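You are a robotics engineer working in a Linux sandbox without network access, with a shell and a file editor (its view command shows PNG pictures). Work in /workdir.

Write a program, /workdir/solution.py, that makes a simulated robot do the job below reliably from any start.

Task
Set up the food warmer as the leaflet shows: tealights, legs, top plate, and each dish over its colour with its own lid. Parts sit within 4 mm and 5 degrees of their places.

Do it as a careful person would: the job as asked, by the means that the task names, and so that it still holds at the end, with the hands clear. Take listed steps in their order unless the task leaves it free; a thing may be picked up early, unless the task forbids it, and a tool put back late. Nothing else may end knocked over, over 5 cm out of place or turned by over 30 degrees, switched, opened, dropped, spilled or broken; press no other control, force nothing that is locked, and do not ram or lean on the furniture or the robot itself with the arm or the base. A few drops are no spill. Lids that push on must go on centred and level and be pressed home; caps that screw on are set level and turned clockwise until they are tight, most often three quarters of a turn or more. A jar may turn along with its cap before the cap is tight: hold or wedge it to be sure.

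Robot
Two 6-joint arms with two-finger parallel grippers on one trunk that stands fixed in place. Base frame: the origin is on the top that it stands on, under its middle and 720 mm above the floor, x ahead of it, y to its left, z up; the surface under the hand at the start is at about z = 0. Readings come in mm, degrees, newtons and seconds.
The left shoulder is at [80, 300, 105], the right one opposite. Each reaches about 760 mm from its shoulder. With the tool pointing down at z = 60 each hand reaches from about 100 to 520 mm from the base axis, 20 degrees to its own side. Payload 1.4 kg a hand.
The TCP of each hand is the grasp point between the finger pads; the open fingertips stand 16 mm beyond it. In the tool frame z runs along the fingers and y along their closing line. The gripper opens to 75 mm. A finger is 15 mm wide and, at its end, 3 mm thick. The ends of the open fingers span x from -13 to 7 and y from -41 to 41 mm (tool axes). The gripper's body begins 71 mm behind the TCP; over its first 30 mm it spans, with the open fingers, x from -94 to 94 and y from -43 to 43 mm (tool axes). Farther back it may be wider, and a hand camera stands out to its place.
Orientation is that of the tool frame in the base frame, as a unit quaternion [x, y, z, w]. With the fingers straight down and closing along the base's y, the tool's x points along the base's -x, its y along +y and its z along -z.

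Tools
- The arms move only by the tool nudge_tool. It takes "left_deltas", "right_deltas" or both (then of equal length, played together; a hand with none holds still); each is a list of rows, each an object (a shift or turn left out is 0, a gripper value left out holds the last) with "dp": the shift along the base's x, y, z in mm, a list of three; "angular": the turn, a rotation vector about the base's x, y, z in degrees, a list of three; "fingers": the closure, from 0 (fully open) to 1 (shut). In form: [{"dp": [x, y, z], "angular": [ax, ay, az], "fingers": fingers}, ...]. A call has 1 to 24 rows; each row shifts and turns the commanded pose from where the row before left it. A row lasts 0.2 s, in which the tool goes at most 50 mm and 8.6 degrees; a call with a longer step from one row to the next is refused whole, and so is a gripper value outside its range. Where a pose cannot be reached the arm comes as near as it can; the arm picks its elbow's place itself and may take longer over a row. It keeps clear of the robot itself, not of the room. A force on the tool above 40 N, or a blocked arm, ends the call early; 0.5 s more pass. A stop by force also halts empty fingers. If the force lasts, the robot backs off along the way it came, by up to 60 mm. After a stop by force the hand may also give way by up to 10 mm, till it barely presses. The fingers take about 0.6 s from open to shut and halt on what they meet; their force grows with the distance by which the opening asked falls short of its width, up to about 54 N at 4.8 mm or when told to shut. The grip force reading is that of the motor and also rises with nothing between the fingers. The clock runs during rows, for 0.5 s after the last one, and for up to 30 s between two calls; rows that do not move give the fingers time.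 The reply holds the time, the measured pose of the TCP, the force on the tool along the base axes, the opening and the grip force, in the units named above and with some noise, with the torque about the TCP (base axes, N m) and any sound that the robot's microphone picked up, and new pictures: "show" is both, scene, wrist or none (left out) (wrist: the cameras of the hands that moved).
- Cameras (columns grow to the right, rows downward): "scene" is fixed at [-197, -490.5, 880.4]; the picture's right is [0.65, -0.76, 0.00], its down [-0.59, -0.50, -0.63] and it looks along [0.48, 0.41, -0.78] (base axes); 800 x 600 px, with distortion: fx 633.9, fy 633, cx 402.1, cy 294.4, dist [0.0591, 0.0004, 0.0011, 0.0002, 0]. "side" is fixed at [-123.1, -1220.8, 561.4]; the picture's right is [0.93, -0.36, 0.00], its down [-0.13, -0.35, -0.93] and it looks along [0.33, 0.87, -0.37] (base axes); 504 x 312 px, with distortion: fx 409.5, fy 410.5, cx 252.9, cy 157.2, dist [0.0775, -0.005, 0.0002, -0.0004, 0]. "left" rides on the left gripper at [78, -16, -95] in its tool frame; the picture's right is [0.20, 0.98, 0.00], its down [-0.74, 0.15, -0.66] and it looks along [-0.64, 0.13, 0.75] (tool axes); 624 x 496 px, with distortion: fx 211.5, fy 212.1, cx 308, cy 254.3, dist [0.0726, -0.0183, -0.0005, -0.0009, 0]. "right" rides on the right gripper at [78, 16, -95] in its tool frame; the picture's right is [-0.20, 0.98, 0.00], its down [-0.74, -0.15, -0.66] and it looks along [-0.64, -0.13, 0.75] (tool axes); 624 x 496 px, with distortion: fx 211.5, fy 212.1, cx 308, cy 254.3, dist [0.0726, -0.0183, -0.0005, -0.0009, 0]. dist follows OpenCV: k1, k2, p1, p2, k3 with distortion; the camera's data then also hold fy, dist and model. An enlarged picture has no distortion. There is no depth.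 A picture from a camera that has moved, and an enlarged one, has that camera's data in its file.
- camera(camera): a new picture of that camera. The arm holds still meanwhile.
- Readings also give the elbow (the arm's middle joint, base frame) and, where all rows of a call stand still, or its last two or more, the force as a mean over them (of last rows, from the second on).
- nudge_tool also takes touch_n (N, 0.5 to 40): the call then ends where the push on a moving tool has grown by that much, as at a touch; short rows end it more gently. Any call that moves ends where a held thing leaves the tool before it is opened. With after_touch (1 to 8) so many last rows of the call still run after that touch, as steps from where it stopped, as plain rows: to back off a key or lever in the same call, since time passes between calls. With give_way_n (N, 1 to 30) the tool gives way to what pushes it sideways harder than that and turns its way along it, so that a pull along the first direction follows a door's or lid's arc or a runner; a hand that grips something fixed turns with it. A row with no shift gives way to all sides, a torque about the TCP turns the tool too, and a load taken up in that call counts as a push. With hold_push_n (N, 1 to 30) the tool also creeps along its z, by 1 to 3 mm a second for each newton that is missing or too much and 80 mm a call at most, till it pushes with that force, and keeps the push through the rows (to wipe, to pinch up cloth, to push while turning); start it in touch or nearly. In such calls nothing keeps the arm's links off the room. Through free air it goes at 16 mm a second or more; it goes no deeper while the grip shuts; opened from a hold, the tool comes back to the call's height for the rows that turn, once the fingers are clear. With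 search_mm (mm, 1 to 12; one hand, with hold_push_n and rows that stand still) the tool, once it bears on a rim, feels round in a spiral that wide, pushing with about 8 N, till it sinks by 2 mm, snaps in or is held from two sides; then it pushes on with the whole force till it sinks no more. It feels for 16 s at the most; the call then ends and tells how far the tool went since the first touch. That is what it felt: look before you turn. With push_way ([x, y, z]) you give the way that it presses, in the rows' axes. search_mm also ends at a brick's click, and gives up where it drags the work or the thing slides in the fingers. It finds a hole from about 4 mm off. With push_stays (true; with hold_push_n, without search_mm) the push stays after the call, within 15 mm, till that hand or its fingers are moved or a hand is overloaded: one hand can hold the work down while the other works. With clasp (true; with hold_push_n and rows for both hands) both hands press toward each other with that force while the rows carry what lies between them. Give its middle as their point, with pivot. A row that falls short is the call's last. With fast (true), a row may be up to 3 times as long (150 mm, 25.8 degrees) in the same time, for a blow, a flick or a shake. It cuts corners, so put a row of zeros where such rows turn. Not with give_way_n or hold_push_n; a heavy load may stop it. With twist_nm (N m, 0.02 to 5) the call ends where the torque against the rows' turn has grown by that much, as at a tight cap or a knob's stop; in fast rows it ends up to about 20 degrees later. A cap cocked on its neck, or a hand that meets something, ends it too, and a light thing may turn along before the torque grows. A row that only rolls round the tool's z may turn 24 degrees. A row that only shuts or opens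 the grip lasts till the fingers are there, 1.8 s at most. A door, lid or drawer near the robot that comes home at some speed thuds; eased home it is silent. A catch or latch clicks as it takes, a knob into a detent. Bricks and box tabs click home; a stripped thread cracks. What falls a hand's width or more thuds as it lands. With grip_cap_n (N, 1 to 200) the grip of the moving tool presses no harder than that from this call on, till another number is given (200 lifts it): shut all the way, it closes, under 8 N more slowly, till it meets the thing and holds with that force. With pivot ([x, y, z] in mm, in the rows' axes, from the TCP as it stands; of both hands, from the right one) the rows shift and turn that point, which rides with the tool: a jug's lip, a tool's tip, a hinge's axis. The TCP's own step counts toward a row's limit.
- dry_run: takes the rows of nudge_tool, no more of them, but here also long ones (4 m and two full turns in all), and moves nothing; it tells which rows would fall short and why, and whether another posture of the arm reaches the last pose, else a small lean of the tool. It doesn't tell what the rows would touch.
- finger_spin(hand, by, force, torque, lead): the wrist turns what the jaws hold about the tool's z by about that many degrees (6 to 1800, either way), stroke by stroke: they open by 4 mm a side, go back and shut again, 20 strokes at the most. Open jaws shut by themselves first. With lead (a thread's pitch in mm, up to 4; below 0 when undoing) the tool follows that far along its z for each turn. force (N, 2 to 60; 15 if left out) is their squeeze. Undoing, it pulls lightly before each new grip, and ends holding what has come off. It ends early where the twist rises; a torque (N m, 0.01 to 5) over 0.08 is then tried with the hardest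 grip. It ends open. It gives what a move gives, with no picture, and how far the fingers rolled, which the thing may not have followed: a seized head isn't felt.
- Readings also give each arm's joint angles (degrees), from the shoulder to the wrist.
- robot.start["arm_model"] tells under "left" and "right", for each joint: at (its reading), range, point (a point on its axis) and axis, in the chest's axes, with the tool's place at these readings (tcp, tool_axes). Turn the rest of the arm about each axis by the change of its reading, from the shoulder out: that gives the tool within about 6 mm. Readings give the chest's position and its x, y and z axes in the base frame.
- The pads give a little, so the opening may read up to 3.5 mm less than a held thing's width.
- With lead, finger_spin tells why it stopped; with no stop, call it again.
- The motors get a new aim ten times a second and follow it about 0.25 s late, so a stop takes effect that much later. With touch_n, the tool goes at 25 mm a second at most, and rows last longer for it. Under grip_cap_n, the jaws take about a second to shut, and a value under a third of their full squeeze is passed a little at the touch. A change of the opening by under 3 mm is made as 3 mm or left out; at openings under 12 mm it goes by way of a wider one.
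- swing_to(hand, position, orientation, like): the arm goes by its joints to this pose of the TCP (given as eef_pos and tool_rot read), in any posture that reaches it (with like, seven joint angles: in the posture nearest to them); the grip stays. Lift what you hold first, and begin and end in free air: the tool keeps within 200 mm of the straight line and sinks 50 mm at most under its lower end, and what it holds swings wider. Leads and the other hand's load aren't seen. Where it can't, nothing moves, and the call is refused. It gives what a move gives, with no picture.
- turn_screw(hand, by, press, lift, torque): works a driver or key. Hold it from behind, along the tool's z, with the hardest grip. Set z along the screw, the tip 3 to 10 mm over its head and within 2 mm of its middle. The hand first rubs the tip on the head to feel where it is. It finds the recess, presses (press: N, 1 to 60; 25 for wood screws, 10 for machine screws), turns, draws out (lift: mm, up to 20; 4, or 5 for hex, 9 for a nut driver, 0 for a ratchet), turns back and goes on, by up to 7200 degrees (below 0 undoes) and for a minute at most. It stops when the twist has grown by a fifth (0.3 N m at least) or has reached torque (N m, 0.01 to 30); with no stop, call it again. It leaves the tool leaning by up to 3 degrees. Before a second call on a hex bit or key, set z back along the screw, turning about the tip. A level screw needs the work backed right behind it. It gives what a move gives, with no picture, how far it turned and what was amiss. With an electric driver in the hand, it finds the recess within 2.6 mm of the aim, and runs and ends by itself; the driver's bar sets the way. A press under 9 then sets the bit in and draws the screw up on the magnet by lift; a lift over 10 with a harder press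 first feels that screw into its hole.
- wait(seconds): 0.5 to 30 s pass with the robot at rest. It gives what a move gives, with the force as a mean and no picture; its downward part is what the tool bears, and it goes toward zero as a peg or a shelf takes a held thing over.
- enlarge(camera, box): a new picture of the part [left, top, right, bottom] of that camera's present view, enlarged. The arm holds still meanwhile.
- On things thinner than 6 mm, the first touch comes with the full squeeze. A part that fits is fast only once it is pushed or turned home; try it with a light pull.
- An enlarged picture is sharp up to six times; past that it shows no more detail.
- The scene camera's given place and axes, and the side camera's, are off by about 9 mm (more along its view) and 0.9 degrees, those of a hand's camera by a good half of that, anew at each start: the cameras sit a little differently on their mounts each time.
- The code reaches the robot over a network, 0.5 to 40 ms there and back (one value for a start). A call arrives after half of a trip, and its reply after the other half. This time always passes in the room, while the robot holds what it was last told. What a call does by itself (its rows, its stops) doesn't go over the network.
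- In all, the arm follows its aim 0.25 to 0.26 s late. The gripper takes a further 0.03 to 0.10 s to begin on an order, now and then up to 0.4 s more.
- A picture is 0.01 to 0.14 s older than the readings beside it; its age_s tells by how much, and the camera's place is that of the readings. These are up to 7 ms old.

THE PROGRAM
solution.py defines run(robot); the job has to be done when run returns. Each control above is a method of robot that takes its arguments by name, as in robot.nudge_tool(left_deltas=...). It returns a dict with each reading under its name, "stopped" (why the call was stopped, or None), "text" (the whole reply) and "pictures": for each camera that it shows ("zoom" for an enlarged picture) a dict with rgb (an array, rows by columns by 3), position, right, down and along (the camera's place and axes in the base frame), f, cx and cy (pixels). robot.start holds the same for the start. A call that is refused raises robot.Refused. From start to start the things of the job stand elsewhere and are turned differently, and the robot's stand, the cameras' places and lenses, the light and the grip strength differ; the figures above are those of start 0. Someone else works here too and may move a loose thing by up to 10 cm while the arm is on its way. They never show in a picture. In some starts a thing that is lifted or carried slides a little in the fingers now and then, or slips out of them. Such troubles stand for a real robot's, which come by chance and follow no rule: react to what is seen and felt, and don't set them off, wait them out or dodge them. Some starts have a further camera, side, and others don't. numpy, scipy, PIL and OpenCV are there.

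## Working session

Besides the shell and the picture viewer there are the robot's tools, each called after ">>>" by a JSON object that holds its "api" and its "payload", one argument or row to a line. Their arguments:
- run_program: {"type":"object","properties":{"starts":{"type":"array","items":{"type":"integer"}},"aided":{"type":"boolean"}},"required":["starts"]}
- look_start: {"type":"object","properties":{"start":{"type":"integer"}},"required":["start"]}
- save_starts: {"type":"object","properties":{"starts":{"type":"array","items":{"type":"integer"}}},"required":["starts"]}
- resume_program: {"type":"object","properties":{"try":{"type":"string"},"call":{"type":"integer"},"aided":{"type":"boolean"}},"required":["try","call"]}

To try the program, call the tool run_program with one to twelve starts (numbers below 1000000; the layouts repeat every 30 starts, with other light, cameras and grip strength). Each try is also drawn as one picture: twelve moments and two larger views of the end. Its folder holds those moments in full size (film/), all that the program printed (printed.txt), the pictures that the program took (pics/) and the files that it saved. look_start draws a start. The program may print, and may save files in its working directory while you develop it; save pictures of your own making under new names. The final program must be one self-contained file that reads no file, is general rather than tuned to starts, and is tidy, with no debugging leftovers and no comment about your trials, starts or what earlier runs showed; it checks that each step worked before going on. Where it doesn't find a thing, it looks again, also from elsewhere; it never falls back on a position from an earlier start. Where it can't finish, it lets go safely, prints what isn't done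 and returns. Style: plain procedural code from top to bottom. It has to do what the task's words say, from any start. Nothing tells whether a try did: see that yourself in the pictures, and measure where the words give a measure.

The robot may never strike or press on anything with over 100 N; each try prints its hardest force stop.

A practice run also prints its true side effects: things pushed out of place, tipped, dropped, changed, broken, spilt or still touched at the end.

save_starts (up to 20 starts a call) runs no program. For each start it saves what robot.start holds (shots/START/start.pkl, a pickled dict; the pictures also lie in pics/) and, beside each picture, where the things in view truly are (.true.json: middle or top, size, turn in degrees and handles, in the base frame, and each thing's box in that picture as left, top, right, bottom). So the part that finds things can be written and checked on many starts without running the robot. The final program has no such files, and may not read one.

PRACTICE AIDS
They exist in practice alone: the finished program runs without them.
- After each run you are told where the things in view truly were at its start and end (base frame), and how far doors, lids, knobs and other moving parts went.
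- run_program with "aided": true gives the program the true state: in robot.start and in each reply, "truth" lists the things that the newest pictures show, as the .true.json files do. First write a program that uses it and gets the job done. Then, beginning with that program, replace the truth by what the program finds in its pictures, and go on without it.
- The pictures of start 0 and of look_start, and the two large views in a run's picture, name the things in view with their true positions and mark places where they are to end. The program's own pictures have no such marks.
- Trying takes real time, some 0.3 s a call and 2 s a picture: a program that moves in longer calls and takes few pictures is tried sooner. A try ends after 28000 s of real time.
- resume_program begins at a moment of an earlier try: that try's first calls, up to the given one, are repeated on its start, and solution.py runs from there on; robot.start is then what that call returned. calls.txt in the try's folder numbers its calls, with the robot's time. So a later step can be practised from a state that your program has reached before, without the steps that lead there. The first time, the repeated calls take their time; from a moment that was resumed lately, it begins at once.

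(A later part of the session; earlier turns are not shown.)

```bash
cd /workdir && cat src/6_job.py; cat fake.py t11.py lg.sh crops.py
```

```text
# ---------------------------------------------------------------------------------------------------- choosing grips

# How each part is held: its width there, the opening that passes over it, how far beside its middle, how high above
# its foot the fingertips end, the place along the fingers that meets it, and the squeeze. Last, how far above its
# seat it first meets what guides it.
GRIPS = {
    "tealight": {"width": 38, "open": 52, "beside": (0,), "cants": (0,), "tips": 5.5, "pad": 10, "force": 14, "guided": 5},
    "leg": {"width": 14, "open": 32, "beside": (0,), "cants": (0,), "tips": 46, "pad": 0, "force": 30, "guided": 12},
    "plate": {"width": 9, "open": 36, "beside": HANDLES, "cants": range(-18, 19, 6), "tips": 20, "pad": 0, "force": 200, "guided": 15},
    "dish": {"width": 11, "open": 27, "beside": (40.3, -40.3), "cants": (-7,), "tips": 30, "pad": 12, "force": 30, "guided": 34},
    "lid": {"width": 21, "open": 40, "beside": (0,), "cants": (0,), "tips": 24, "pad": 3, "force": 22, "guided": 8},
}
HOVER = 6
# A tealight's ring is a close fit. It goes in with one edge dipped and is then slid along until that edge abuts.
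DIP = pose((3.5, 0, 4.2), turn((0, -11, 0)))
LIFT_OFF = 20
ARM_RADIUS = 62


def grips_on(kind):
    """Leans, and for each the tool's pose in the part's frame."""
    grip = GRIPS[kind]
    for lean, cant, beside in product(range(0, 33, 4), grip["cants"], grip["beside"]):
        rotation = turn((cant * np.sign(beside), 0, 0)) @ turn((0, -lean, 0)) @ DOWN
        lowest = min((rotation @ (x, 0, FINGERTIP))[2] for x in FINGER[-1][1:3])
        place = (0, beside) - rotation[:2, 2] * grip["pad"]
        yield np.hypot(lean, cant - np.mean(grip["cants"])), pose((*place, grip["tips"] - lowest), rotation)


def spins_of(kind):
    return spun(np.arange(0, 360, 6 if kind in ROUND else 180))


def entry_of(kind):
    return DIP if kind == "tealight" else np.eye(4)


def approach_height(kind):
    """How far above its grip the hand is clear of the part."""
    return max(block[-1] for block in BLOCKS[kind]) - GRIPS[kind]["tips"] + 10


def merit(job, arm, thing, tools, rise):
    """How well each tool pose suits the arm, there and that much higher: reach, room and an easy wrist."""
    spare = np.minimum(spare_at(arm, tools), spare_at(arm, raised(tools, rise)))
    heading = np.degrees(np.arctan2(-tools[:, 1, 0], -tools[:, 0, 0]))
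    roll = np.abs((heading - azimuth(arm, tools) + 180) % 360 - 180)
    able = (spare > 2.5) & (roll < 100) & (tools[:, 1, 3] * arm["outward"] > 105 - abs(arm["foot"][1]))
    room = np.zeros(len(tools))
    if able.any():
        fingers, rest = hand_points(arm, GRIPS[thing["kind"]]["open"])
        fingers, rest = apply(tools[able], fingers), apply(tools[able], rest)
        room[able] = np.min([2 * room_around(job, known(job, thing), fingers, floors=False),
                             room_around(job, known(job, thing), rest),
                             norm(rest[..., :2] - arm["foot"], axis=-1).min(axis=-1) - ARM_RADIUS], axis=0)
    ease = np.minimum(room, 8) + np.minimum(room, 25) / 8 + np.minimum(spare, 8) - (roll / 35) ** 2
    return np.where(able & (room > 3), ease, -np.inf)


def best_grip(job, side, thing, start, seat):
    """The merit and the pose on the thing of the hand's best grip for taking it from start to seat."""
    arm, kind = job["arms"][side], thing["kind"]
    climb = max(approach_height(kind), LIFT_OFF, (seat[2, 3] - start[2, 3] + 32) * (kind == "plate"))
    best = (-np.inf, None)
    for lean, grip in grips_on(kind):
        options = spins_of(kind) @ grip
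        taking = merit(job, arm, thing, levelled(start) @ options, climb)
        setting = merit(job, arm, thing, seat @ spins_of(kind) @ entry_of(kind) @ grip, GRIPS[kind]["guided"] + HOVER + 8)
        total = taking + (setting if kind == "plate" else setting.max()) - (0.4 if seat[2, 3] < BOARD_TOP + 5 else 0.6) * lean
        if total.max() > best[0]:
            best = (total.max(), options[total.argmax()])
    return best


def free_spots(job, thing):
    """Places on the bare board where the thing can stand and both hands come near, the handiest first."""
    board = job["board"]["T"]
    points = np.mgrid[100:450:10, -200:201:10, 0:1].reshape(3, -1).T + (0, 0, board[2, 3])
    taken = known(job, thing) + [dict(other, T=other["home"]) for other in known(job) if other["kind"] in ("leg", "plate")]
    room = gaps_to_blocks([other for other in taken if other["kind"] != "board"], points)[0].min(axis=0)
    room = np.minimum(room, 15 - distance_to_rectangle(*apply(inv(board), points).T[:2], *BOARD_HALF))
    room -= np.abs(thing["shape"]["points"][:, :2]).max()
    reach = np.max([norm(points[:, :2] - arm["foot"], axis=1) for arm in job["arms"].values()], axis=0)
    spots = []
    for i in np.argsort(reach - 2 * np.minimum(room, 45)):
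        if room[i] > 20 and len(spots) < 4 and all(norm(points[i] - spot[:3, 3]) > 25 for spot in spots):
            spots.append(upright(*points[i], 90))
    return spots


def plan(job, thing):
    """The grips for the thing's next move, and a spot to hand it over at if no hand can bring it all the way."""
    seat = seat_of(job, thing)
    direct = {side: best_grip(job, side, thing, thing["T"], seat) for side in SIDES}
    if thing["kind"] == "plate":
        if all(grip is not None for _, grip in direct.values()):
            return {side: grip for side, (_, grip) in direct.items()}, None
        raise RuntimeError("the plate's handles are out of reach")
    side = max(SIDES, key=lambda name: direct[name][0])
    options = [(direct[side][0], side, direct[side][1], None)]
    for spot in free_spots(job, thing) if direct[side][0] < 29 else []:
        onward = max(best_grip(job, side, thing, spot, seat)[0] for side in SIDES)
        for side in SIDES:
            worth, grip = best_grip(job, side, thing, thing["T"], spot)
            options.append((min(worth, onward) - 3, side, grip, spot))
    worth, side, grip, spot = max(options, key=lambda option: option[0])
    if worth == -np.inf:
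        raise RuntimeError(f"no hand can get at the {thing['name']}")
    return {side: grip}, spot


# ---------------------------------------------------------------------------------------------------- the job

def seat_of(job, thing):
    """Where the thing belongs, on what bears it as that now stands."""
    if thing["kind"] == "plate":
        a, b = (apply(leg["T"], (0, 0, LEG_HEIGHT)) for leg in thing["rests_on"])
        return keep_heading(thing, upright(*(a + b) / 2, np.degrees(np.arctan2(b[0] - a[0], a[1] - b[1]))))
    support = levelled(thing["rests_on"][0]["T"])
    if thing["kind"] == "dish":
        support = keep_heading(job["base"], support)
    return support @ pose(thing["offset"])


def seat_error(job, thing, seat):
    """How far the thing is from the seat: sideways, in height, and in angle."""
    miss = gap(keep_heading(thing, seat), thing["T"])
    return norm(miss[:2]), -miss[2], tilt_of(thing["T"]) if thing["kind"] in ROUND else norm(miss[3:])


def is_seated(job, thing, seat):
    beside, height, angle = seat_error(job, thing, seat)
    return thing["seen"] and beside < 3.2 and abs(height) < 2.5 and angle < 4


def hands_for(job, thing, T):
    """The poses of the hands that hold the thing, for it to be at T."""
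    return {side: T @ inv(job["arms"][side]["in_hand"]) for side in holders(job, thing)}


def rise(job, sides, height):
    glide(job, {side: raised(tool_of(job["arms"][side]), height) for side in sides}, 6)


def pick(job, thing, grips):
    """Takes the thing with those grips and lifts it off."""
    kind, arms = thing["kind"], job["arms"]
    width = GRIPS[kind]["width"]
    park(job, [side for side in SIDES if side not in grips])
    set_fingers(job, grips, GRIPS[kind]["open"])

    def hands(height):
        return {side: raised(levelled(thing["T"]) @ grip, height) for side, grip in grips.items()}

    expected = thing["T"]
    for side, goal in hands(approach_height(kind)).items():
        travel(job, {side: goal})
    look(job, grips, [thing])
    change = gap(thing["T"], expected)
    if norm(change[:3]) > 8 or norm(change[3:]) > 8:
        raise RuntimeError(f"the {thing['name']} has been moved")
    settle(job, hands(approach_height(kind) - 6), 1.5)
    settle(job, hands(0), 0.9)
    set_fingers(job, grips, 0, GRIPS[kind]["force"])
    if not all(width - 5 < arms[side]["opening"] < width + 4 for side in grips):
        set_fingers(job, grips, GRIPS[kind]["open"])
        rise(job, grips, approach_height(kind))
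        raise RuntimeError(f"the fingers missed the {thing['name']}")
    for side in grips:
        if kind in ROUND:
            thing["T"] = thing["T"] @ spun(yaw_of(tool_of(arms[side])) + 180 - yaw_of(thing["T"]))
        arms[side]["held"], arms[side]["in_hand"] = thing, inv(tool_of(arms[side])) @ thing["T"]
    rise(job, grips, LIFT_OFF)
    look(job, grips)


def let_go(job, thing):
    """Opens the fingers and takes the hands up clear of the thing."""
    sides = holders(job, thing)
    for side in sides:
        job["arms"][side]["held"] = None
    set_fingers(job, sides, GRIPS[thing["kind"]]["open"])
    rise(job, sides, min(approach_height(thing["kind"]), 26))


def put_down(job, thing, spot=None):
    """Brings the held thing to its seat, or to a spot on the board, lowers it in, and lets go."""
    kind, sides = thing["kind"], holders(job, thing)
    guided = GRIPS[kind]["guided"] if spot is None else 2
    supports = thing["rests_on"] if spot is None else []
    entry = entry_of(kind) if spot is None else np.eye(4)
    release = DISH_UNDER_RIM - GRIPS[kind]["tips"] if kind == "dish" and spot is None else 0
    spin = np.eye(4)

    def seat():
        return (seat_of(job, thing) if spot is None else spot) @ spin

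    def over_seat(height):
        return raised(seat() @ entry, height)

    if len(sides) == 1:
        arm = job["arms"][sides[0]]
        worth = merit(job, arm, thing, seat() @ spins_of(kind) @ entry @ inv(arm["in_hand"]), guided + HOVER)
        if worth.max() == -np.inf:
            raise RuntimeError(f"the {thing['name']} can't be set down as it is held")
        spin = spins_of(kind)[worth.argmax()]
    travel(job, hands_for(job, thing, over_seat(guided + HOVER + 2)))
    for _ in range(4):
        for _ in range(4):
            look(job, sides, supports)
            miss = gap(over_seat(guided + HOVER), thing["T"])
            if norm(miss * (1, 1, 0.3, 0.6, 0.6, 0.6)) < 2.5:
                break
            settle(job, hands_for(job, thing, over_seat(guided + HOVER)), 1.2)
        settle(job, hands_for(job, thing, over_seat(guided + 2)))
        if kind == "dish" and spot is None:
            push_along(job, hands_for(job, thing, over_seat(release + 12)), DOWNWARD, 5, 8)
        short = push_along(job, hands_for(job, thing, over_seat(release)), DOWNWARD, 2, guided * (entry is not DIP))
        if short < (2.8 if release == 0 else 8):
            break
        glide(job, hands_for(job, thing, over_seat(guided + HOVER)), 6)
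    else:
        raise RuntimeError(f"the {thing['name']} won't go in")
    if entry is DIP:
        way = -seat()[:3, 0]
        push_along(job, hands_for(job, thing, pose(5.5 * way) @ over_seat(max(short, 0))), way, 1.8, 0)
    let_go(job, thing)
    thing["T"] = seat() if entry is DIP else upright(*thing["T"][:2, 3], seat()[2, 3], yaw_of(thing["T"]))
    look(job, sides, supports, loose=thing)
    if is_seated(job, thing, seat()):
        thing["T"] = upright(*thing["T"][:2, 3], seat()[2, 3], yaw_of(thing["T"]))


def install(job, thing):
    """Tries until the thing is seen to sit in its place. Tells whether it does."""
    spot = None
    for _ in range(8):
        try:
            if not holders(job, thing):
                if not thing["seen"]:
                    search(job, thing)
                if is_seated(job, thing, seat_of(job, thing)):
                    return True
                grips, spot = plan(job, thing)
                pick(job, thing, grips)
            put_down(job, thing, spot)
        except (RuntimeError, job["robot"].Refused) as trouble:
            print(f"{thing['name']}: {trouble}")
    return not holders(job, thing) and is_seated(job, thing, seat_of(job, thing))


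def assign_places(job):
    """Notes for each part what bears it and where, and returns the parts in the leaflet's order."""
    def every(kind):
        return [thing for thing in job["things"] if thing["kind"] == kind]

    def nearest_first(things, places):
        """Pairs the parts with places on the base: the one farthest to the left goes to the leftmost place."""
        places = sorted(places, key=lambda y: -apply(base["T"], (0, y, 0))[1])
        return zip(sorted(things, key=lambda thing: -thing["T"][1, 3]), places)

    base, plate = job["base"], every("plate")[0]
    order = []
    for kind, places in (("tealight", BAYS), ("leg", SLOTS)):
        for thing, y in list(nearest_first(every(kind), places))[::-1]:
            thing.update(rests_on=[base], offset=(0, y, BASE_TOP))
            order.append(thing)
    plate["rests_on"] = every("leg")
    dishes, lids = [], []
    for colour, y in zip(base["colour"], BAYS):
        dish, lid = (next(thing for thing in every(kind) if thing["colour"] == colour) for kind in ("dish", "lid"))
        dish.update(rests_on=[plate], offset=(0, y, PLATE_THICKNESS - DISH_UNDER_RIM))
        lid.update(rests_on=[dish], offset=(0, 0, DISH_HEIGHT - LID_SKIRT))
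        dishes.append(dish)
        lids.append(lid)
    return order + [plate] + dishes + lids


def new_job(robot):
    things = [new_thing(kind, kind) for kind in ("board", "base", "plate")]
    things += [new_thing(f"{colour} {kind}", kind, colour) for kind in ("dish", "lid") for colour in COLOURS]
    things += [new_thing(f"{kind} {n + 1}", kind) for kind, count in (("leg", 2), ("tealight", 3)) for n in range(count)]
    return {"robot": robot, "arms": {side: new_arm(robot.start, side) for side in SIDES},
            "things": things, "board": things[0], "base": things[1]}


def run(robot):
    job = new_job(robot)
    survey(job)
    missing = [thing["name"] for thing in job["things"] if thing["T"] is None]
    if missing:
        print("Nothing is set up. Not found: " + ", ".join(missing))
        return
    to_do = assign_places(job)
    while to_do and install(job, to_do[0]):
        to_do.pop(0)
    park(job, SIDES)
    print("Not done: " + ", ".join(thing["name"] for thing in to_do) if to_do else "The food warmer is set up.")
"""Kinematic stand-in for testing planning and motion without pictures."""
import pickle,sys,time,numpy as np,core
from core import *
np.set_printoptions(precision=1,suppress=True,linewidth=200)
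class Fake:
    class Refused(Exception): pass
    def __init__(s,n):
        s.start=pickle.load(open(f'shots/{n}/start.pkl','rb'));s.T={k:read_tool(s.start,k) for k in SIDES};s.op={k:75 for k in SIDES};s.calls=0;s.rows=0;s.minspare=99;s.width=0
    def nudge_tool(s,left_deltas=None,right_deltas=None,**o):
        s.calls+=1
        for k,rows in(('left',left_deltas),('right',right_deltas)):
            if rows: assert len(rows)<=24; s.rows+=len(rows)
            for r in rows or []:
                st=np.r_[r.get('dp',[0,0,0]),r.get('angular',[0,0,0])];assert norm(st[:3])<=50 and norm(st[3:])<=8.6
                s.T[k]=shifted(s.T[k],st)
                sp=posture(job['arms'][k],s.T[k])[1]
                if sp<0.5: print('   LOW SPARE',k,sp,s.T[k][:3,3])
                if 'fingers' in r: s.op[k]=max(75*(1-r['fingers']),s.width if r['fingers']==1 else 0)
        rep={'stopped':None,'text':''}
        for k in SIDES: rep[k+'_eef_pos']=s.T[k][:3,3];rep[k+'_tool_rot']=Rotation.from_matrix(s.T[k][:3,:3]).as_quat();rep[k+'_opening']=s.op[k]
        return rep
W={'board':(331,-60,8,0),'base':(241,-190,8,0),'plate':(406,-190,20,0),'red dish':(221,185,8,0),'yellow dish':(346,205,8,0),'green dish':(271,315,8,0),
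'red lid':(331,-450,8,0),'yellow lid':(445,-450,8,0),'green lid':(217,-450,8,0),'tealight 1':(473,40,8,0),'tealight 2':(473,112,8,0),'tealight 3':(371,325,8,0),'leg 1':(441,215,8,90),'leg 2':(441,338,8,90)}
def desc(arm,T):
    head=np.degrees(np.arctan2(-T[1,0],-T[0,0]))
    return f"{arm['side']} at {T[:3,3]} lean {np.degrees(np.arccos(min(1,-T[2,2]))):.0f} roll {(head-azimuth(arm,T)+180)%360-180:.0f} spare {spare_at(arm,T):.1f}"
if __name__=='__main__':
    robot=Fake(0);job=new_job(robot)
    for t in job['things']: t['T']=t['home']=upright(*W[t['name']]);t['seen']=True
    job['base']['colour']=list(COLOURS)
    for a in sys.argv[1:]:
        n,x,y,yaw=a.split(',');t=next(t for t in job['things'] if t['name']==n);t['T']=upright(float(x),float(y),t['T'][2,3],float(yaw))
    core.look=lambda *a,**k:None
    sf=core.set_fingers
    def set_fingers(job,sides,opening,force=200):
        if opening==0: robot.width=GRIPS[cur['kind']]['width']
        sf(job,sides,opening,force)
        if opening==0 or any(abs(job['arms'][s]['read'][2,3]-last.get(s,0))>=0 and flag for s in sides):
            for s in sides:
                arm=job['arms'][s];T=tool_of(arm);f,r=hand_points(arm,GRIPS[cur['kind']]['open'])
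                print('   ','grip' if opening==0 else 'free',desc(arm,T),'room',room_around(job,known(job,cur),apply(T,f),False).round(0),room_around(job,known(job,cur),apply(T,r)).round(0))
    core.set_fingers=set_fingers
    lg=core.let_go;flag=False;last={}
    def let_go(job,t):
        global flag;flag=True;lg(job,t);flag=False
    core.let_go=let_go
    bg=core.best_grip;pl=core.plan
    def plan(job,t):
        print('    direct',[round(bg(job,s,t,t['T'],seat_of(job,t))[0],1) for s in SIDES]);return pl(job,t)
    core.plan=plan
    park(job,SIDES)
    for cur in assign_places(job):
        t=time.time();ok=install(job,cur);print(cur['name'],ok,robot.calls,robot.rows,round(time.time()-t,1))
        if not ok: break
import sys,glob,pickle;from fake import *
def state(run,call=9999):
    f=[f for f in sorted(glob.glob(f'runs/{run}/states/*.pkl')) if int(f.split('/')[-1][:4])<=call][-1]
    job,extra=pickle.load(open(f,'rb'));return job,extra
def by(job,n): return next(t for t in job['things'] if t['name']==n)
if __name__=='__main__':
  for run in ('016_start4','016_start8','016_start10','016_start5'):
    job,_=state(run,200 if run[-1]=='5' else 205);t=by(job,'leg 2');t['T']=t['home'];print(run,t['T'][:3,3],yaw_of(t['T']),job['board']['T'][:3,3],*[a['errors'][:9] for a in job['arms'].values()])
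    seat=seat_of(job,t)
    for side in SIDES:
        arm=job['arms'][side]
        for lean,grip in grips_on('leg'):
            o=levelled(t['T'])@spins_of('leg')@grip;s=seat@spins_of('leg')@grip;f,r=hand_points(arm,32)
            if lean<25 and side=='left': print('  ',side,lean,'take',merit(job,arm,t,o,54),'spare',spare_at(arm,o),spare_at(arm,raised(o,54)),'roomf',room_around(job,known(job,t),apply(o,f),False),'r',room_around(job,known(job,t),apply(o,r)),'leaf',gap_to_leaflet(job,apply(o,r)).min(-1))
    for spot in free_spots(job,t): print('   spot',spot[:2,3],[round(best_grip(job,s,t,t['T'],spot)[0],1) for s in SIDES],[round(best_grip(job,s,t,spot,seat)[0],1) for s in SIDES])
#!/bin/bash
# lg.sh run from to [grep]
f=$(ls -d runs/$1* | head -1)/log.txt
awk -v a=$2 -v b=$3 '{n=substr($1,2)+0; if(n>=a&&n<=b) print}' $f | grep -E "${4:-.}" | grep -v "SETTLE " | sed -E 's/ +/ /g; s/\[ /[/g; s/ cpu.*//; s/ t [0-9.]+$//; s/-0\. /0 /g; s/\. / /g; s/\.\]/]/g' | cut -c1-${5:-190}
import sys,cv2,glob,numpy as np
run=sys.argv[1];box=[int(v) for v in sys.argv[2].split(',')];cols=int(sys.argv[3]);ims=[]
for n in sys.argv[4:]:
    f=glob.glob(f'runs/{run}/ov/{int(n):04d}_*.jpg')[0];im=cv2.imread(f)[box[1]:box[3],box[0]:box[2]].copy()
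    cv2.putText(im,n,(5,25),0,0.8,(0,255,255),2);ims.append(im)
while len(ims)%cols: ims.append(np.zeros_like(ims[0]))
im=np.vstack([np.hstack(ims[i:i+cols]) for i in range(0,len(ims),cols)])
k=min(1,1500/im.shape[1]);cv2.imwrite('tmp/c.png',cv2.resize(im,None,fx=k,fy=k,interpolation=cv2.INTER_AREA))
```

```bash
cd /workdir && for s in 1 4 5 6 7 8 10 11 12 13; do echo "=== $s"; grep -E '!!!!|SEARCH' runs/016_start$s/log.txt | cut -c1-150 | uniq -f1 -c | head -14; grep -E "left the tool|slid" runs/016_start$s/log.txt | cut -c1-200 | head -5; done; ls runs/016_start5 runs/016_start5/film | head -40
```

```text
=== 1
      1 [42] !!!! tealight 2: something is in the hand's way
      1 [552] !!!! green dish: something is in the hand's way
      1 [568] !!!! green dish: the arm stopped: stopped in row 12 (right hand): the held thing left the tool; the commanded pose is now the measured one
      1 [569] !!!! green dish: the green dish slipped out
      1 [569] SEARCH green dish
      1 [709] !!!! Not done: green dish, red lid, yellow lid, green lid
[568]    STOP/TEXT stopped in row 12 (right hand): the held thing left the tool; the commanded pose is now the measured one ['stopped in row 12 (right hand): the held thing left the tool; the commande
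[568] !!!! green dish: the arm stopped: stopped in row 12 (right hand): the held thing left the tool; the commanded pose is now the measured one
=== 4
      8 [219] !!!! leg 2: no hand can get at the leg 2
      1 [221] !!!! Not done: leg 2, leg 1, plate, red dish, yellow dish, green dish, red lid, yellow lid, green lid
=== 5
      1 [583] !!!! The food warmer is set up.
=== 6
      1 [669] !!!! The food warmer is set up.
=== 7
      8 [324] !!!! plate: the arm stopped: out of reach
      1 [342] !!!! Not done: plate, red dish, yellow dish, green dish, red lid, yellow lid, green lid
=== 8
      8 [194] !!!! leg 2: no hand can get at the leg 2
      1 [196] !!!! Not done: leg 2, leg 1, plate, red dish, yellow dish, green dish, red lid, yellow lid, green lid
=== 10
      7 [229] !!!! leg 2: the leg 2 can't be set down as it is held
      1 [231] !!!! Not done: leg 2, leg 1, plate, red dish, yellow dish, green dish, red lid, yellow lid, green lid
=== 11
      8 [334] !!!! plate: the leg 1 isn't where it was
=== 12
      1 [42] !!!! Nothing is set up. Not found: red lid, tealight 3
=== 13
      1 [597] !!!! The food warmer is set up.
runs/016_start5:
calls.txt
film
film.png
log.txt
ov
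pics
printed.txt
raw.pkl
solution.py
states

runs/016_start5/film:
00_0s.png
01_29s.png
02_88s.png
03_119s.png
04_149s.png
05_216s.png
06_270s.png
07_377s.png
08_466s.png
09_589s.png
10_808s.png
11_888s.png
```

```bash
cd /workdir && cat lk.py; cat par.sh; grep -h "TEXT" runs/01[2-6]*/log.txt | grep -v "head pan" | sed -E 's/^\[[0-9]+\]//; s/[0-9.]+/N/g' | sort | uniq -c | sort -rn | head -20 | cut -c1-300
```

```text
"""Replays recorded looks with the present code."""
import sys,glob,json,pickle,time,os,re,cv2,numpy as np,core
from core import *
np.set_printoptions(precision=1,suppress=True,linewidth=220)
def pic_index(run):
    calls=[int(l.split()[0]) for l in open(f'runs/{run}/calls.txt') if 'camera' in l]
    files=[f for f in sorted(glob.glob(f'runs/{run}/pics/*.png'),key=lambda f:int(os.path.basename(f).split('_')[0])) if int(os.path.basename(f).split('_')[0])>0]
    return dict(zip(calls,files))
def load_pic(f):
    p={k:np.array(v) if isinstance(v,list) else v for k,v in json.load(open(f[:-3]+'json')).items()};p['rgb']=cv2.imread(f)[...,::-1].copy();return p
def truths(run):
    out={}
    for l in open(f'runs/{run}/log.txt'):
        m=re.match(r'\[(\d+)\] +look (.*?) \[.*TRUE \[(.*?), (.*?)\] foot (\S+) yaw (\S+) tilt (\d+)',l)
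        if m: out[int(m.group(1)),m.group(2)]=[float(v) for v in m.groups()[2:]]
    return out
def upgrade(job):
    for t in job['things']:
        t['shape']=shape_of(t['kind'],t['colour']);t.setdefault('placed',False)
        if 'rests_on' in t and t['T'] is not None and not holders(job,t) and norm(gap(seat_of(job,t),t['T'])[:3])<10: t['placed']=True
def looks(run):
    idx=pic_index(run);tr=truths(run)
    for f in sorted(glob.glob(f'runs/{run}/states/*_look.pkl')):
        call=int(os.path.basename(f)[:4]);job,(sides,wanted,loose)=pickle.load(open(f,'rb'))
        by={t['name']:t for t in job['things']}
        yield call,job,sides,[by[n] for n in wanted],loose and by[loose],{s:idx[call+1+i] for i,s in enumerate(sides)},{n:v for (c,n),v in tr.items() if c==call+len(sides)}
def do(job,sides,wanted,loose,files):
    upgrade(job);pics={s:load_pic(f) for s,f in files.items()}
    def photograph(job,side):
        forget_drift(job['arms'][side]);return pics[side]
    core.photograph=photograph
    try: core.look(job,sides,wanted,loose);return '',pics
    except RuntimeError as e: return str(e),pics
def error(job,t,true):
    B=levelled(job['base']['T']);B=B if B[0,0]>0 else B@spun(180)
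    G=upright(241,-190,8)@inv(B) if t['T'][1,3]<0 and t['T'][0,3]<330 else upright(331,-60,8)@inv(job['board']['T'])
    T=G@t['T'];pts=apply(T,t['shape']['points']);mid=apply(T,t['shape']['middle'])
    return np.r_[mid[:2]-true[:2],pts[:,2].min()-true[2],tilt_of(T)-true[4]]
if __name__=='__main__':
    kind,mode=sys.argv[1:3];E=[];t0=time.time()
    for pat in sys.argv[3:]:
      for d in sorted(glob.glob(f'runs/{pat}')):
        run=os.path.basename(d)
        for call,job,sides,wanted,loose,files,tr in looks(run):
            held=job['arms'][sides[0]]['held'];t={'held':held,'loose':loose,'pick':wanted[0] if wanted and not held and not loose else None}[mode]
            if not t or kind not in(t['kind'],'all') or t['name'] not in tr: continue
            before=dict(t);msg,_=do(job,sides,wanted,loose,files);e=error(job,t,np.array(tr[t['name']]));E.append(e)
            if norm(e[:3])>3.5 or abs(e[3])>3.5 or msg or not t['seen']: print(run,call+len(sides),t['name'],e,t['seen'],msg)
    E=np.array(E);print(len(E),'mean',E.mean(0),'sd',E.std(0).round(2).tolist(),f'{time.time()-t0:.0f}s')
#!/bin/bash
# par.sh script args : runs over two halves of the recorded runs
export OMP_NUM_THREADS=1 OPENBLAS_NUM_THREADS=1
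A=${A:-"016_start1 016_start4 016_start5 016_start6 014_start0 015_start2"}; B=${B:-"016_start7 016_start8 016_start10 016_start11 016_start13 015_start3"}
set -f; python3 "$@" $A > tmp/a.txt 2>&1 & python3 "$@" $B > tmp/b.txt 2>&1; wait; cat tmp/a.txt tmp/b.txt
      1     STOP/TEXT stopped in row N (right hand): the held thing left the tool; the commanded pose is now the measured one ['stopped in row N (right hand): the held thing left the tool; the commanded pose is now the measured one']
      1     STOP/TEXT stopped in row N (left hand): the held thing left the tool; the commanded pose is now the measured one ['stopped in row N (left hand): the held thing left the tool; the commanded pose is now the measured one']
      1     STOP/TEXT stopped in row N (left hand): the force on the tool passed its limit at N N (the readings are from after the stop); the commanded pose is now the measured one ['stops so far: N, the hardest at N N', 'stopped in row N (left hand): the force on the tool passed its limit at N N (t
      1     STOP/TEXT None ['right hand out of reach, approached as far as the arm can: row N (row N: joint N at its end (N is at the shoulder); short by N mm and N degrees)']
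```

View /workdir/runs/016_start5/film.png

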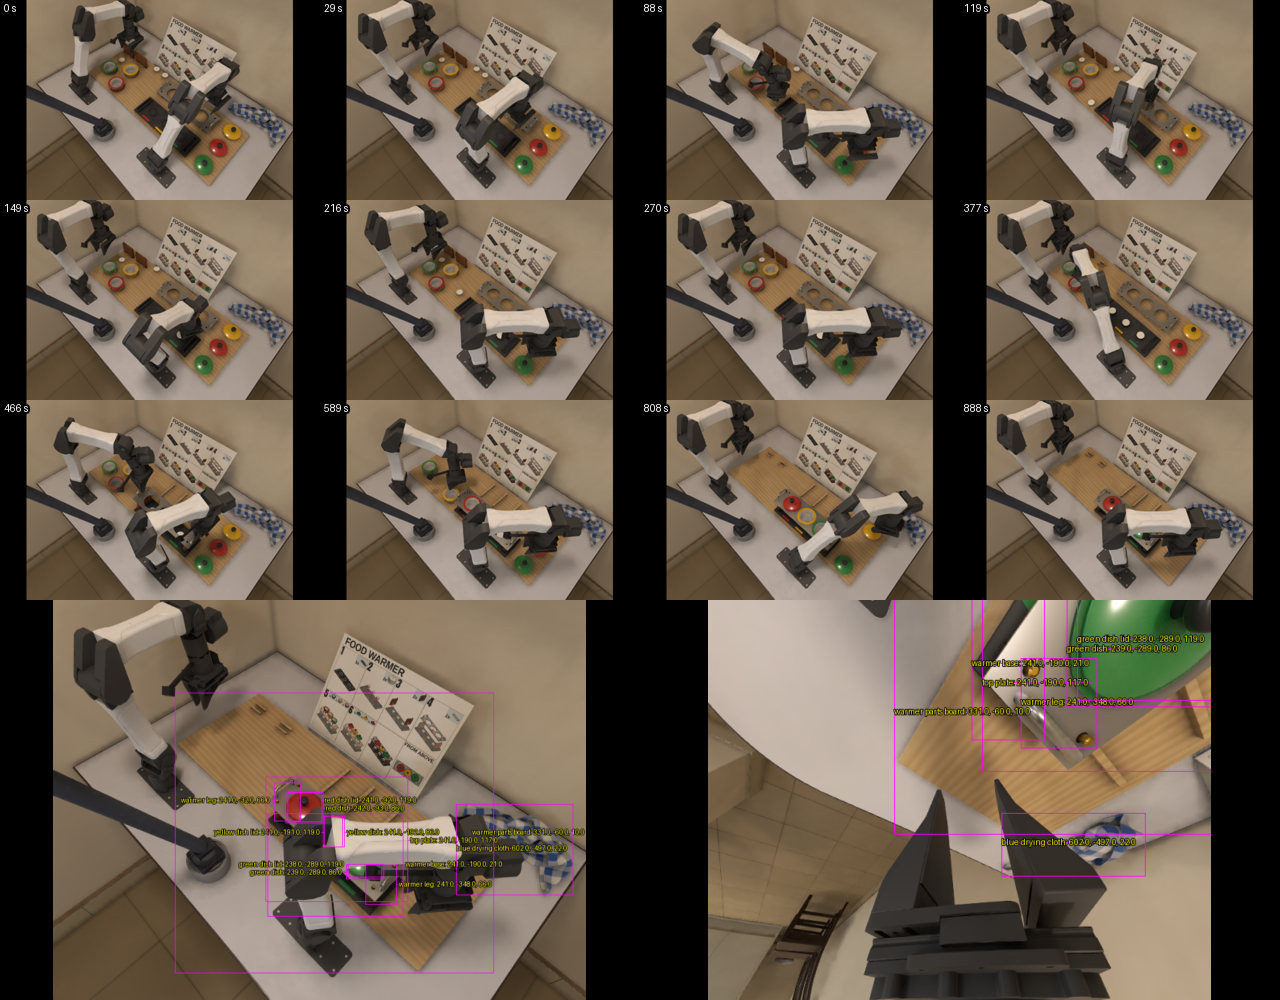

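```bash
cd /workdir && ./lg.sh 016_start5 0 9999 "PICK|PUT_DOWN|LET_GO|seated" 170
```

```text
[21] PICK tealight 3 left at [473.1 37.4 30.5] lean 16 roll -46
[36] PUT_DOWN tealight 3 spot [200 30 8] yaw 90.0 tilt 0.0
[51] LET_GO tealight 3 [199.8 30.3 8.6] yaw -60.1 tilt 0.5 left at [199 33 33.2] lean 16 roll 3
[54] seated? tealight 3 True [1.3 0.4 1 ]
[54] PICK tealight 3 right at [200.7 31.2 29.5] lean 0 roll -1
[69] PUT_DOWN tealight 3 seat [238.3 -291.6 22 ] yaw -0.5 tilt 0.0
[93] LET_GO tealight 3 [239.1 -291.4 25.2] yaw -30.7 tilt 12.8 right at [236 -289.3 45.7] lean 10 roll -34
[96] seated? tealight 3 True [0.3 0.4 0.8]
[96] seated? tealight 3 True [0.3 0 0 ]
[96] PICK tealight 2 left at [473.9 106.7 29.5] lean 0 roll -77
[111] PUT_DOWN tealight 2 spot [280 50 8] yaw 90.0 tilt 0.0
[122] LET_GO tealight 2 [280.3 49.7 8 ] yaw -36.1 tilt 0.5 left at [280.7 49.5 29.8] lean 1 roll 13
[125] seated? tealight 2 True [0.5 -0.3 0.4]
[125] PICK tealight 2 right at [280.5 50.3 29.5] lean 0 roll 2
[137] PUT_DOWN tealight 2 seat [239.2 -193.8 22 ] yaw -0.5 tilt 0.0
[157] LET_GO tealight 2 [239 -193.1 26.3] yaw 16.9 tilt 11.6 right at [234.7 -194.4 48 ] lean 10 roll -14
[160] seated? tealight 2 True [1.1 0 1.2]
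[160] seated? tealight 2 True [1.1 0 0 ]
[160] PICK tealight 1 left at [373.3 321.2 29.5] lean 0 roll 86
[174] PUT_DOWN tealight 1 seat [242.2 -95.6 22 ] yaw -1.1 tilt 0.0
[194] LET_GO tealight 1 [239.7 -94.6 27.7] yaw -66.6 tilt 13.2 left at [237.7 -89.4 47.7] lean 13 roll -1
[197] seated? tealight 1 True [0.7 0.7 1.6]
[197] seated? tealight 1 True [0.7 0 0 ]
[197] PICK leg 1 left at [443.3 210.9 70 ] lean 0 roll -77
[207] PUT_DOWN leg 1 spot [230 60 8] yaw 90.0 tilt 0.0
[217] LET_GO leg 1 [230.1 59.9 7.8] yaw 89.7 tilt 0.6 left at [229.4 60.4 71 ] lean 0 roll -35
[220] seated? leg 1 True [0.3 0.2 0.5]
[220] PICK leg 1 right at [230 59.7 70.4] lean 4 roll 25
[232] PUT_DOWN leg 1 seat [237.3 -351.3 22 ] yaw -0.6 tilt 0.0
[246] LET_GO leg 1 [237.7 -351.5 22.1] yaw -0.6 tilt 0.1 right at [238.4 -351.5 81.3] lean 4 roll 15
[249] seated? leg 1 True [0.7 -0.2 0.2]
[249] seated? leg 1 True [0.7 0 0.1]
[249] PICK leg 2 left at [444.3 334.1 70 ] lean 0 roll 85
[260] PUT_DOWN leg 2 seat [240.5 -35 22 ] yaw -0.5 tilt 0.0
[277] LET_GO leg 2 [241.3 -34.5 22.3] yaw 179.8 tilt 0.1 left at [239.8 -34.8 83.5] lean 0 roll 61
[280] seated? leg 2 True [0.6 -0.1 0.5]
[280] seated? leg 2 True [0.6 0 0 ]
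[280] PICK plate left at [405.9 -22.8 56.1] lean 22 roll 46; right at [403.1 -366.8 56.7] lean 8 roll 11
[293] PUT_DOWN plate seat [239.2 -193 97 ] yaw -0.6 tilt 0.0
[319] LET_GO plate [238.5 -193.4 97.4] yaw -0.8 tilt 0.3 left at [242.7 -21.9 129.9] lean 20 roll 63; right at [237.5 -365.3 134.2] lean 8 roll 19
[323] seated? plate True [0.9 0.7 0.6]
[323] seated? plate True [0.9 0 0.1]
[323] PICK red dish right at [198 148.8 53.9] lean 7 roll 71
[336] PUT_DOWN red dish seat [239.8 -95.6 67 ] yaw -0.8 tilt 0.0
[358] LET_GO red dish [241.3 -94.9 71.7] yaw 77.1 tilt 0.7 right at [200.3 -89.8 118 ] lean 7 roll 21
[361] seated? red dish True [1.5 -0.7 0.2]
[361] seated? red dish True [1.5 0 0 ]
[361] PICK yellow dish left at [356.6 242.5 53.9] lean 7 roll -1
[373] PUT_DOWN yellow dish spot [230 60 8] yaw 90.0 tilt 0.0
[388] LET_GO yellow dish [230.4 59.6 9.6] yaw -35.9 tilt 1.0 left at [250.8 95.4 56.3] lean 7 roll 11
[391] seated? yellow dish True [0.3 2.1 1.2]
[391] PICK yellow dish right at [190.3 73.1 53.9] lean 7 roll 1
[403] PUT_DOWN yellow dish seat [239.4 -193.9 67 ] yaw -0.5 tilt 0.0
[424] LET_GO yellow dish [239.5 -193.5 75 ] yaw 53.7 tilt 0.8 right at [203.9 -173.5 118.9] lean 6 roll 12
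[427] seated? yellow dish True [2 -0.3 0.3]
[427] seated? yellow dish True [2 0 0]
[427] PICK green dish left at [265 353.1 53.9] lean 7 roll -2
[441] PUT_DOWN green dish spot [230 60 8] yaw 90.0 tilt 0.0
[455] LET_GO green dish [230.2 58.7 10.1] yaw -35.8 tilt 0.6 left at [250.4 93.9 56.8] lean 6 roll 11
[458] seated? green dish True [1.1 2.2 1.3]
[458] PICK green dish right at [190.3 71.6 53.9] lean 7 roll 2
[471] PUT_DOWN green dish seat [236.6 -291.7 67 ] yaw -0.8 tilt 0.0
[492] LET_GO green dish [236.3 -290.9 75.5] yaw 64.9 tilt 0.6 right at [197.7 -278.4 119 ] lean 8 roll 56
[495] seated? green dish True [0.6 -0.1 0.1]
[495] seated? green dish True [0.6 0 0 ]
[495] PICK red lid right at [326.8 -454 48.3] lean 4 roll 18
[506] PUT_DOWN red lid seat [241.6 -95.3 97 ] yaw 77.1 tilt 0.0
[520] LET_GO red lid [241.4 -94.7 97.6] yaw 47.1 tilt 0.5 right at [239.8 -95.3 136.3] lean 5 roll -2
[523] seated? red lid True [0.5 -0.1 0.2]
[523] seated? red lid True [0.5 0 0 ]
[523] PICK yellow lid right at [440.7 -454.8 48.4] lean 4 roll -50
[534] PUT_DOWN yellow lid seat [239.4 -195 97 ] yaw 53.7 tilt 0.0
[552] LET_GO yellow lid [240.6 -194.5 98.1] yaw 29.7 tilt 0.9 right at [238.1 -195.2 140.4] lean 6 roll -1
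[555] seated? yellow lid True [1.1 0.1 0.6]
[555] seated? yellow lid True [1.1 0 0 ]
[555] PICK green lid right at [213.1 -452.9 48 ] lean 0 roll 15
[567] PUT_DOWN green lid seat [236.4 -291.8 97 ] yaw 64.9 tilt 0.0
[579] LET_GO green lid [236.2 -291.6 97.7] yaw -24.9 tilt 0.3 right at [236.2 -291.1 136.6] lean 0 roll -28
[582] seated? green lid True [0.1 0.2 0.7]
[582] seated? green lid True [0.1 0 0 ]
```

```bash
cd /workdir && n=$(grep -m1 "left the tool" runs/014_start0/log.txt | sed -E 's/^\[([0-9]+)\].*/\1/'); echo $n; ./lg.sh 014_start0 $((n-8)) $((n+1)) . 200 | grep -v locate; echo; ./lg.sh 016_start7 296 312 . 200 | grep -v "head pan" | grep -v locate | head -50
```

```text
341
[333] .l n2 cmd [0.8 -0.9 1.8 0 0 0 ] got [0.5 -0.2 0.2 0 0.1 0 ] at [407.7 -16.2 56.7] F [-2 1 -0.6] op 35.4 g 0.1
[333] .r n2 cmd [0.5 0.3 -0.7 0 0 0 ] got [0.5 0.6 -0.4 0 0 0 ] at [406.8 -360.2 54.8] F [-0.4 -0.8 0.9] op 35.4 g 0.1
[334] .l n2 cmd [0.3 -0.7 1.6 0 0 0 ] got [1.4 -1.5 1.6 -0.1 -0.2 0 ] at [409.1 -17.7 58.3] F [-1.4 1.1 0 ] op 35.4 g 0.0
[334] .r n2 cmd [0 -0.3 -0.3 0 0 0 ] got [-0.1 -0.2 -1.6 0 0.2 0 ] at [406.7 -360.4 53.2] F [-1.7 0.2 0.1] op 35.4 g 0.0
[335] .l n2 cmd [-1.1 0.8 0 0 0 0 ] got [0 0.2 0 0 0 0 ] at [409.1 -17.5 58.3] F [-0.8 -0.1 -0.2] op 35.4 g 0.0
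[335] .r n2 cmd [0.1 -0.1 1.3 0 0 0 ] got [-0.1 -0.1 0.3 0 0.1 0 ] at [406.6 -360.5 53.5] F [-1.9 -0.3 -0.2] op 35.4 g 0.0
[336] .l n2 cmd [-1.1 0.6 0 0 0 0 ] got [-1.3 0.7 -1.3 0.2 0.2 0 ] at [407.8 -16.8 57 ] F [1 -1.3 0.1] op 35.4 g 0.0
[336] .r n2 cmd [0.2 0 1.1 0 0 0 ] got [-0.1 0.2 0.2 0.1 0 0 ] at [406.5 -360.3 53.7] F [-1.5 0.1 -0.6] op 35.4 g 0.0
[336] settled [0.2 -0.1 1.3 -0.3 0.2 -0.1] [0.3 -0.2 0.9 -0.1 -0.1 -0.1]
[337] .l n3 cmd [0 0 0 0 0 0] got [-0.1 -0.4 -0.5 -0.3 0.2 0.3] at [407.7 -17.2 56.5] F [0.7 -1.6 0 ] op 7.5 g 54.2
[337] .r n3 cmd [0 0 0 0 0 0] got [1.1 0.2 -0.2 0 -0.3 0.1] at [407.6 -360.1 53.5] F [0.7 -0.1 0.3] op 7.5 g 54.1
[338] .l n5 cmd [-0.2 -0.4 19.5 -0.3 0.2 0.3] got [-1.8 0.5 14.7 0.4 0.8 0.1] at [405.9 -16.7 71.2] F [-0.5 0.5 -2 ] op 7.5 g 54.0
[338] .r n5 cmd [1.4 0.2 19.8 0 -0.3 0.1] got [-1.5 0.7 14.5 0.2 0.9 0 ] at [406.1 -359.4 68 ] F [0.2 0 -1.4] op 7.5 g 53.7
[340] refit plate slack 1 support 0.74 change [-0.8 0.1 0.5 0 0.4 0.4]
[340] refit plate slack 3 support 0.74 change [-0.8 0.1 0.6 0 0.4 0.4]
[340] refit plate slack 8 support 0.75 change [-0.8 0.1 0.6 0 0.4 0.4]
[340] look plate [406.2 -188.4 35.1] yaw 0.4 tilt 1.2 change [-0.9 0.1 0.4 0 0.4 0.3] TRUE [404.0, -188.0] foot 33.0 yaw -90.0 tilt 1
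[340] PUT_DOWN plate seat [244.2 -189.1 96.9] yaw -0.1 tilt 0.0
[341] .l n13 cmd [-164 0 84.5 0.6 -0.1 -0.3] got [-86.7 -0.4 89.5 0 -0.2 -0.4] at [319.2 -17.1 160.7] F [0.7 0.2 -0.5] op 0.0 g 41.5
[341] .r n13 cmd [-164.6 0.7 85.2 0.3 -0.4 -0.4] got [-72.6 -2.5 88 -0.4 -3 -2.2] at [333.5 -361.9 156 ] F [0.3 -0.2 -0.6] op 7.5 g 54.4
[341] STOP/TEXT stopped in row 8 (left hand): the held thing left the tool; the commanded pose is now the measured one ['stopped in row 8 (left hand): the held thing left the tool; the commanded pose 
[341] !!!! plate: the plate slipped out
[341] PUT_DOWN plate seat [244.2 -189.1 96.9] yaw -0.1 tilt 0.0
[342] .r n10 cmd [-90.3 2.5 2.7 0.5 1.7 1.8] got [-65.9 -1.9 4.4 -0.2 -4.4 -5 ] at [267.6 -363.8 160.4] F [4.1 -0.8 -0.7] op 8.1 g 53.9

[296] .r n24 cmd [-126.5 301.6 -12.4 1.9 -1.2 64.9] got [-126.1 302 -12.7 2.2 -1.4 65.1] at [223 66.4 129.6] F [-0.4 0.1 -0.4] op 31.5 g 0.1
[297] .r n2 cmd [1.5 1.9 -4.7 -0.2 0.3 0.4] got [1.7 3.4 -4.7 -0.1 0.4 0.4] at [224.7 69.8 124.9] F [1.4 2.3 1.3] op 31.5 g 0.1
[298] look leg 2 [229.8 59.3 8 ] yaw -90.1 tilt 0.0 change [-0.2 -0.7 0 0 0 0 ] TRUE [224.0, 59.0] foot 8.0 yaw 0.0 tilt 0
[299] .r n2 cmd [0.6 1.4 -3.2 0.4 -0.5 0 ] got [0.4 -0.5 -5 0 -0.3 0.1] at [225.1 69.3 119.9] F [0.8 1.5 0.5] op 31.5 g 0.2
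[299] settled [0.1 0.4 1.7 0.4 -0.3 -0.1]
[300] .r n9 cmd [0.1 0.5 -46.3 0.4 -0.3 -0.1] got [0 0.4 -44.5 0.5 -0.1 -0.1] at [225.1 69.7 75.4] F [0.7 1.7 0.5] op 31.5 g 0.0
[301] .r n2 cmd [0.1 0.1 -1.8 0 0 0 ] got [0.5 0.8 -0.7 0.1 -0.1 0 ] at [225.6 70.5 74.7] F [0 -0.3 1.2] op 31.5 g 0.1
[301] settled [-0.4 -0.7 -1 -0.2 0 0 ]
[302] .r n3 cmd [0 0 0 0 0 0] got [-0.3 0.1 0 0 0 0 ] at [225.3 70.6 74.7] F [0.1 1.4 0.2] op 13.6 g 25.7
[303] .r n5 cmd [-0.3 0 20 0 0 0 ] got [0 -0.3 17.3 -0.1 0.1 0 ] at [225.3 70.3 92 ] F [-1.2 -1.7 -1.8] op 13.6 g 25.8
[304] refit leg 2 slack 1 support 0.82 change [0.4 0.3 0.1 0.3 0.5 0.2]
[304] look leg 2 [230.3 59.1 25.5] yaw -89.9 tilt 0.7 change [0.6 0.2 0.2 0.4 0.5 0.2] TRUE [225.0, 59.0] foot 25.0 yaw 1.0 tilt 0
[304] PUT_DOWN leg 2 seat [245.5 -32.2 22 ] yaw -0.6 tilt 0.0
[305] .r n21 cmd [16.2 -95.7 18.4 1.3 1.7 -90.6] got [15.6 -94.6 17.8 0.8 1.4 -90.3] at [240.9 -24.3 109.8] F [0.4 1.2 0 ] op 13.6 g 25.4
[306] .r n2 cmd [0.5 -0.9 -2.7 0.6 -0.3 -0.3] got [-0.4 -1.6 -3.2 0.5 -0.4 -0.8] at [240.5 -25.9 106.6] F [1.5 3.1 0.1] op 13.6 g 26.0
[307] refit leg 2 slack 1 support 0.81 change [1 0.5 0.4 -0.2 0.1 0 ]
[307] look base [244 -189.9 8 ] yaw -0.7 tilt 0.1 change [0.1 0.3 0 0 0 -0.1] TRUE [241.0, -190.0] foot 8.0 yaw -90.0 tilt 0
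[307] look leg 2 [245.5 -32 42.9] yaw 179.1 tilt 0.8 change [0.8 1.1 1.3 -0.5 -0.3 0.1] TRUE [240.0, -31.0] foot 42.0 yaw -90.0 tilt 1
[308] .r n3 cmd [-0.1 -1.4 -7.4 0.5 0.3 -0.1] got [0.8 -1.2 -6.5 0.5 -0.2 -0.1] at [241.3 -27.1 100.1] F [1 1.9 -0.3] op 13.6 g 25.9
[309] .r n2 cmd [0 0.6 0 0.2 0.6 0.4] got [0 -0.2 0.3 0.3 0.6 0.5] at [241.3 -27.3 100.4] F [-0.6 0.1 -1.1] op 13.6 g 26.0
[309] settled [0 0.7 -0.7 -0.2 0 -0.1]
[310] .r n2 cmd [0 0.5 -2 0 0 0 ] got [0.2 0.6 -0.5 0 -0.1 0 ] at [241.5 -26.7 99.9] F [-0.3 -0.5 0 ] op 13.6 g 25.2
[311] .r n2 cmd [-0.1 0.1 -2 0 0 0 ] got [0.2 0.2 -1.7 0.1 0.1 0 ] at [241.7 -26.5 98.2] F [0.7 -0.5 -0.2] op 13.6 g 25.5
[312] .r n2 cmd [-0.3 0 -2 0 0 0 ] got [0.1 0.5 -2.3 0.1 -0.1 0.1] at [241.8 -26 95.9] F [0.3 0.4 -0.3] op 13.6 g 26.4
```

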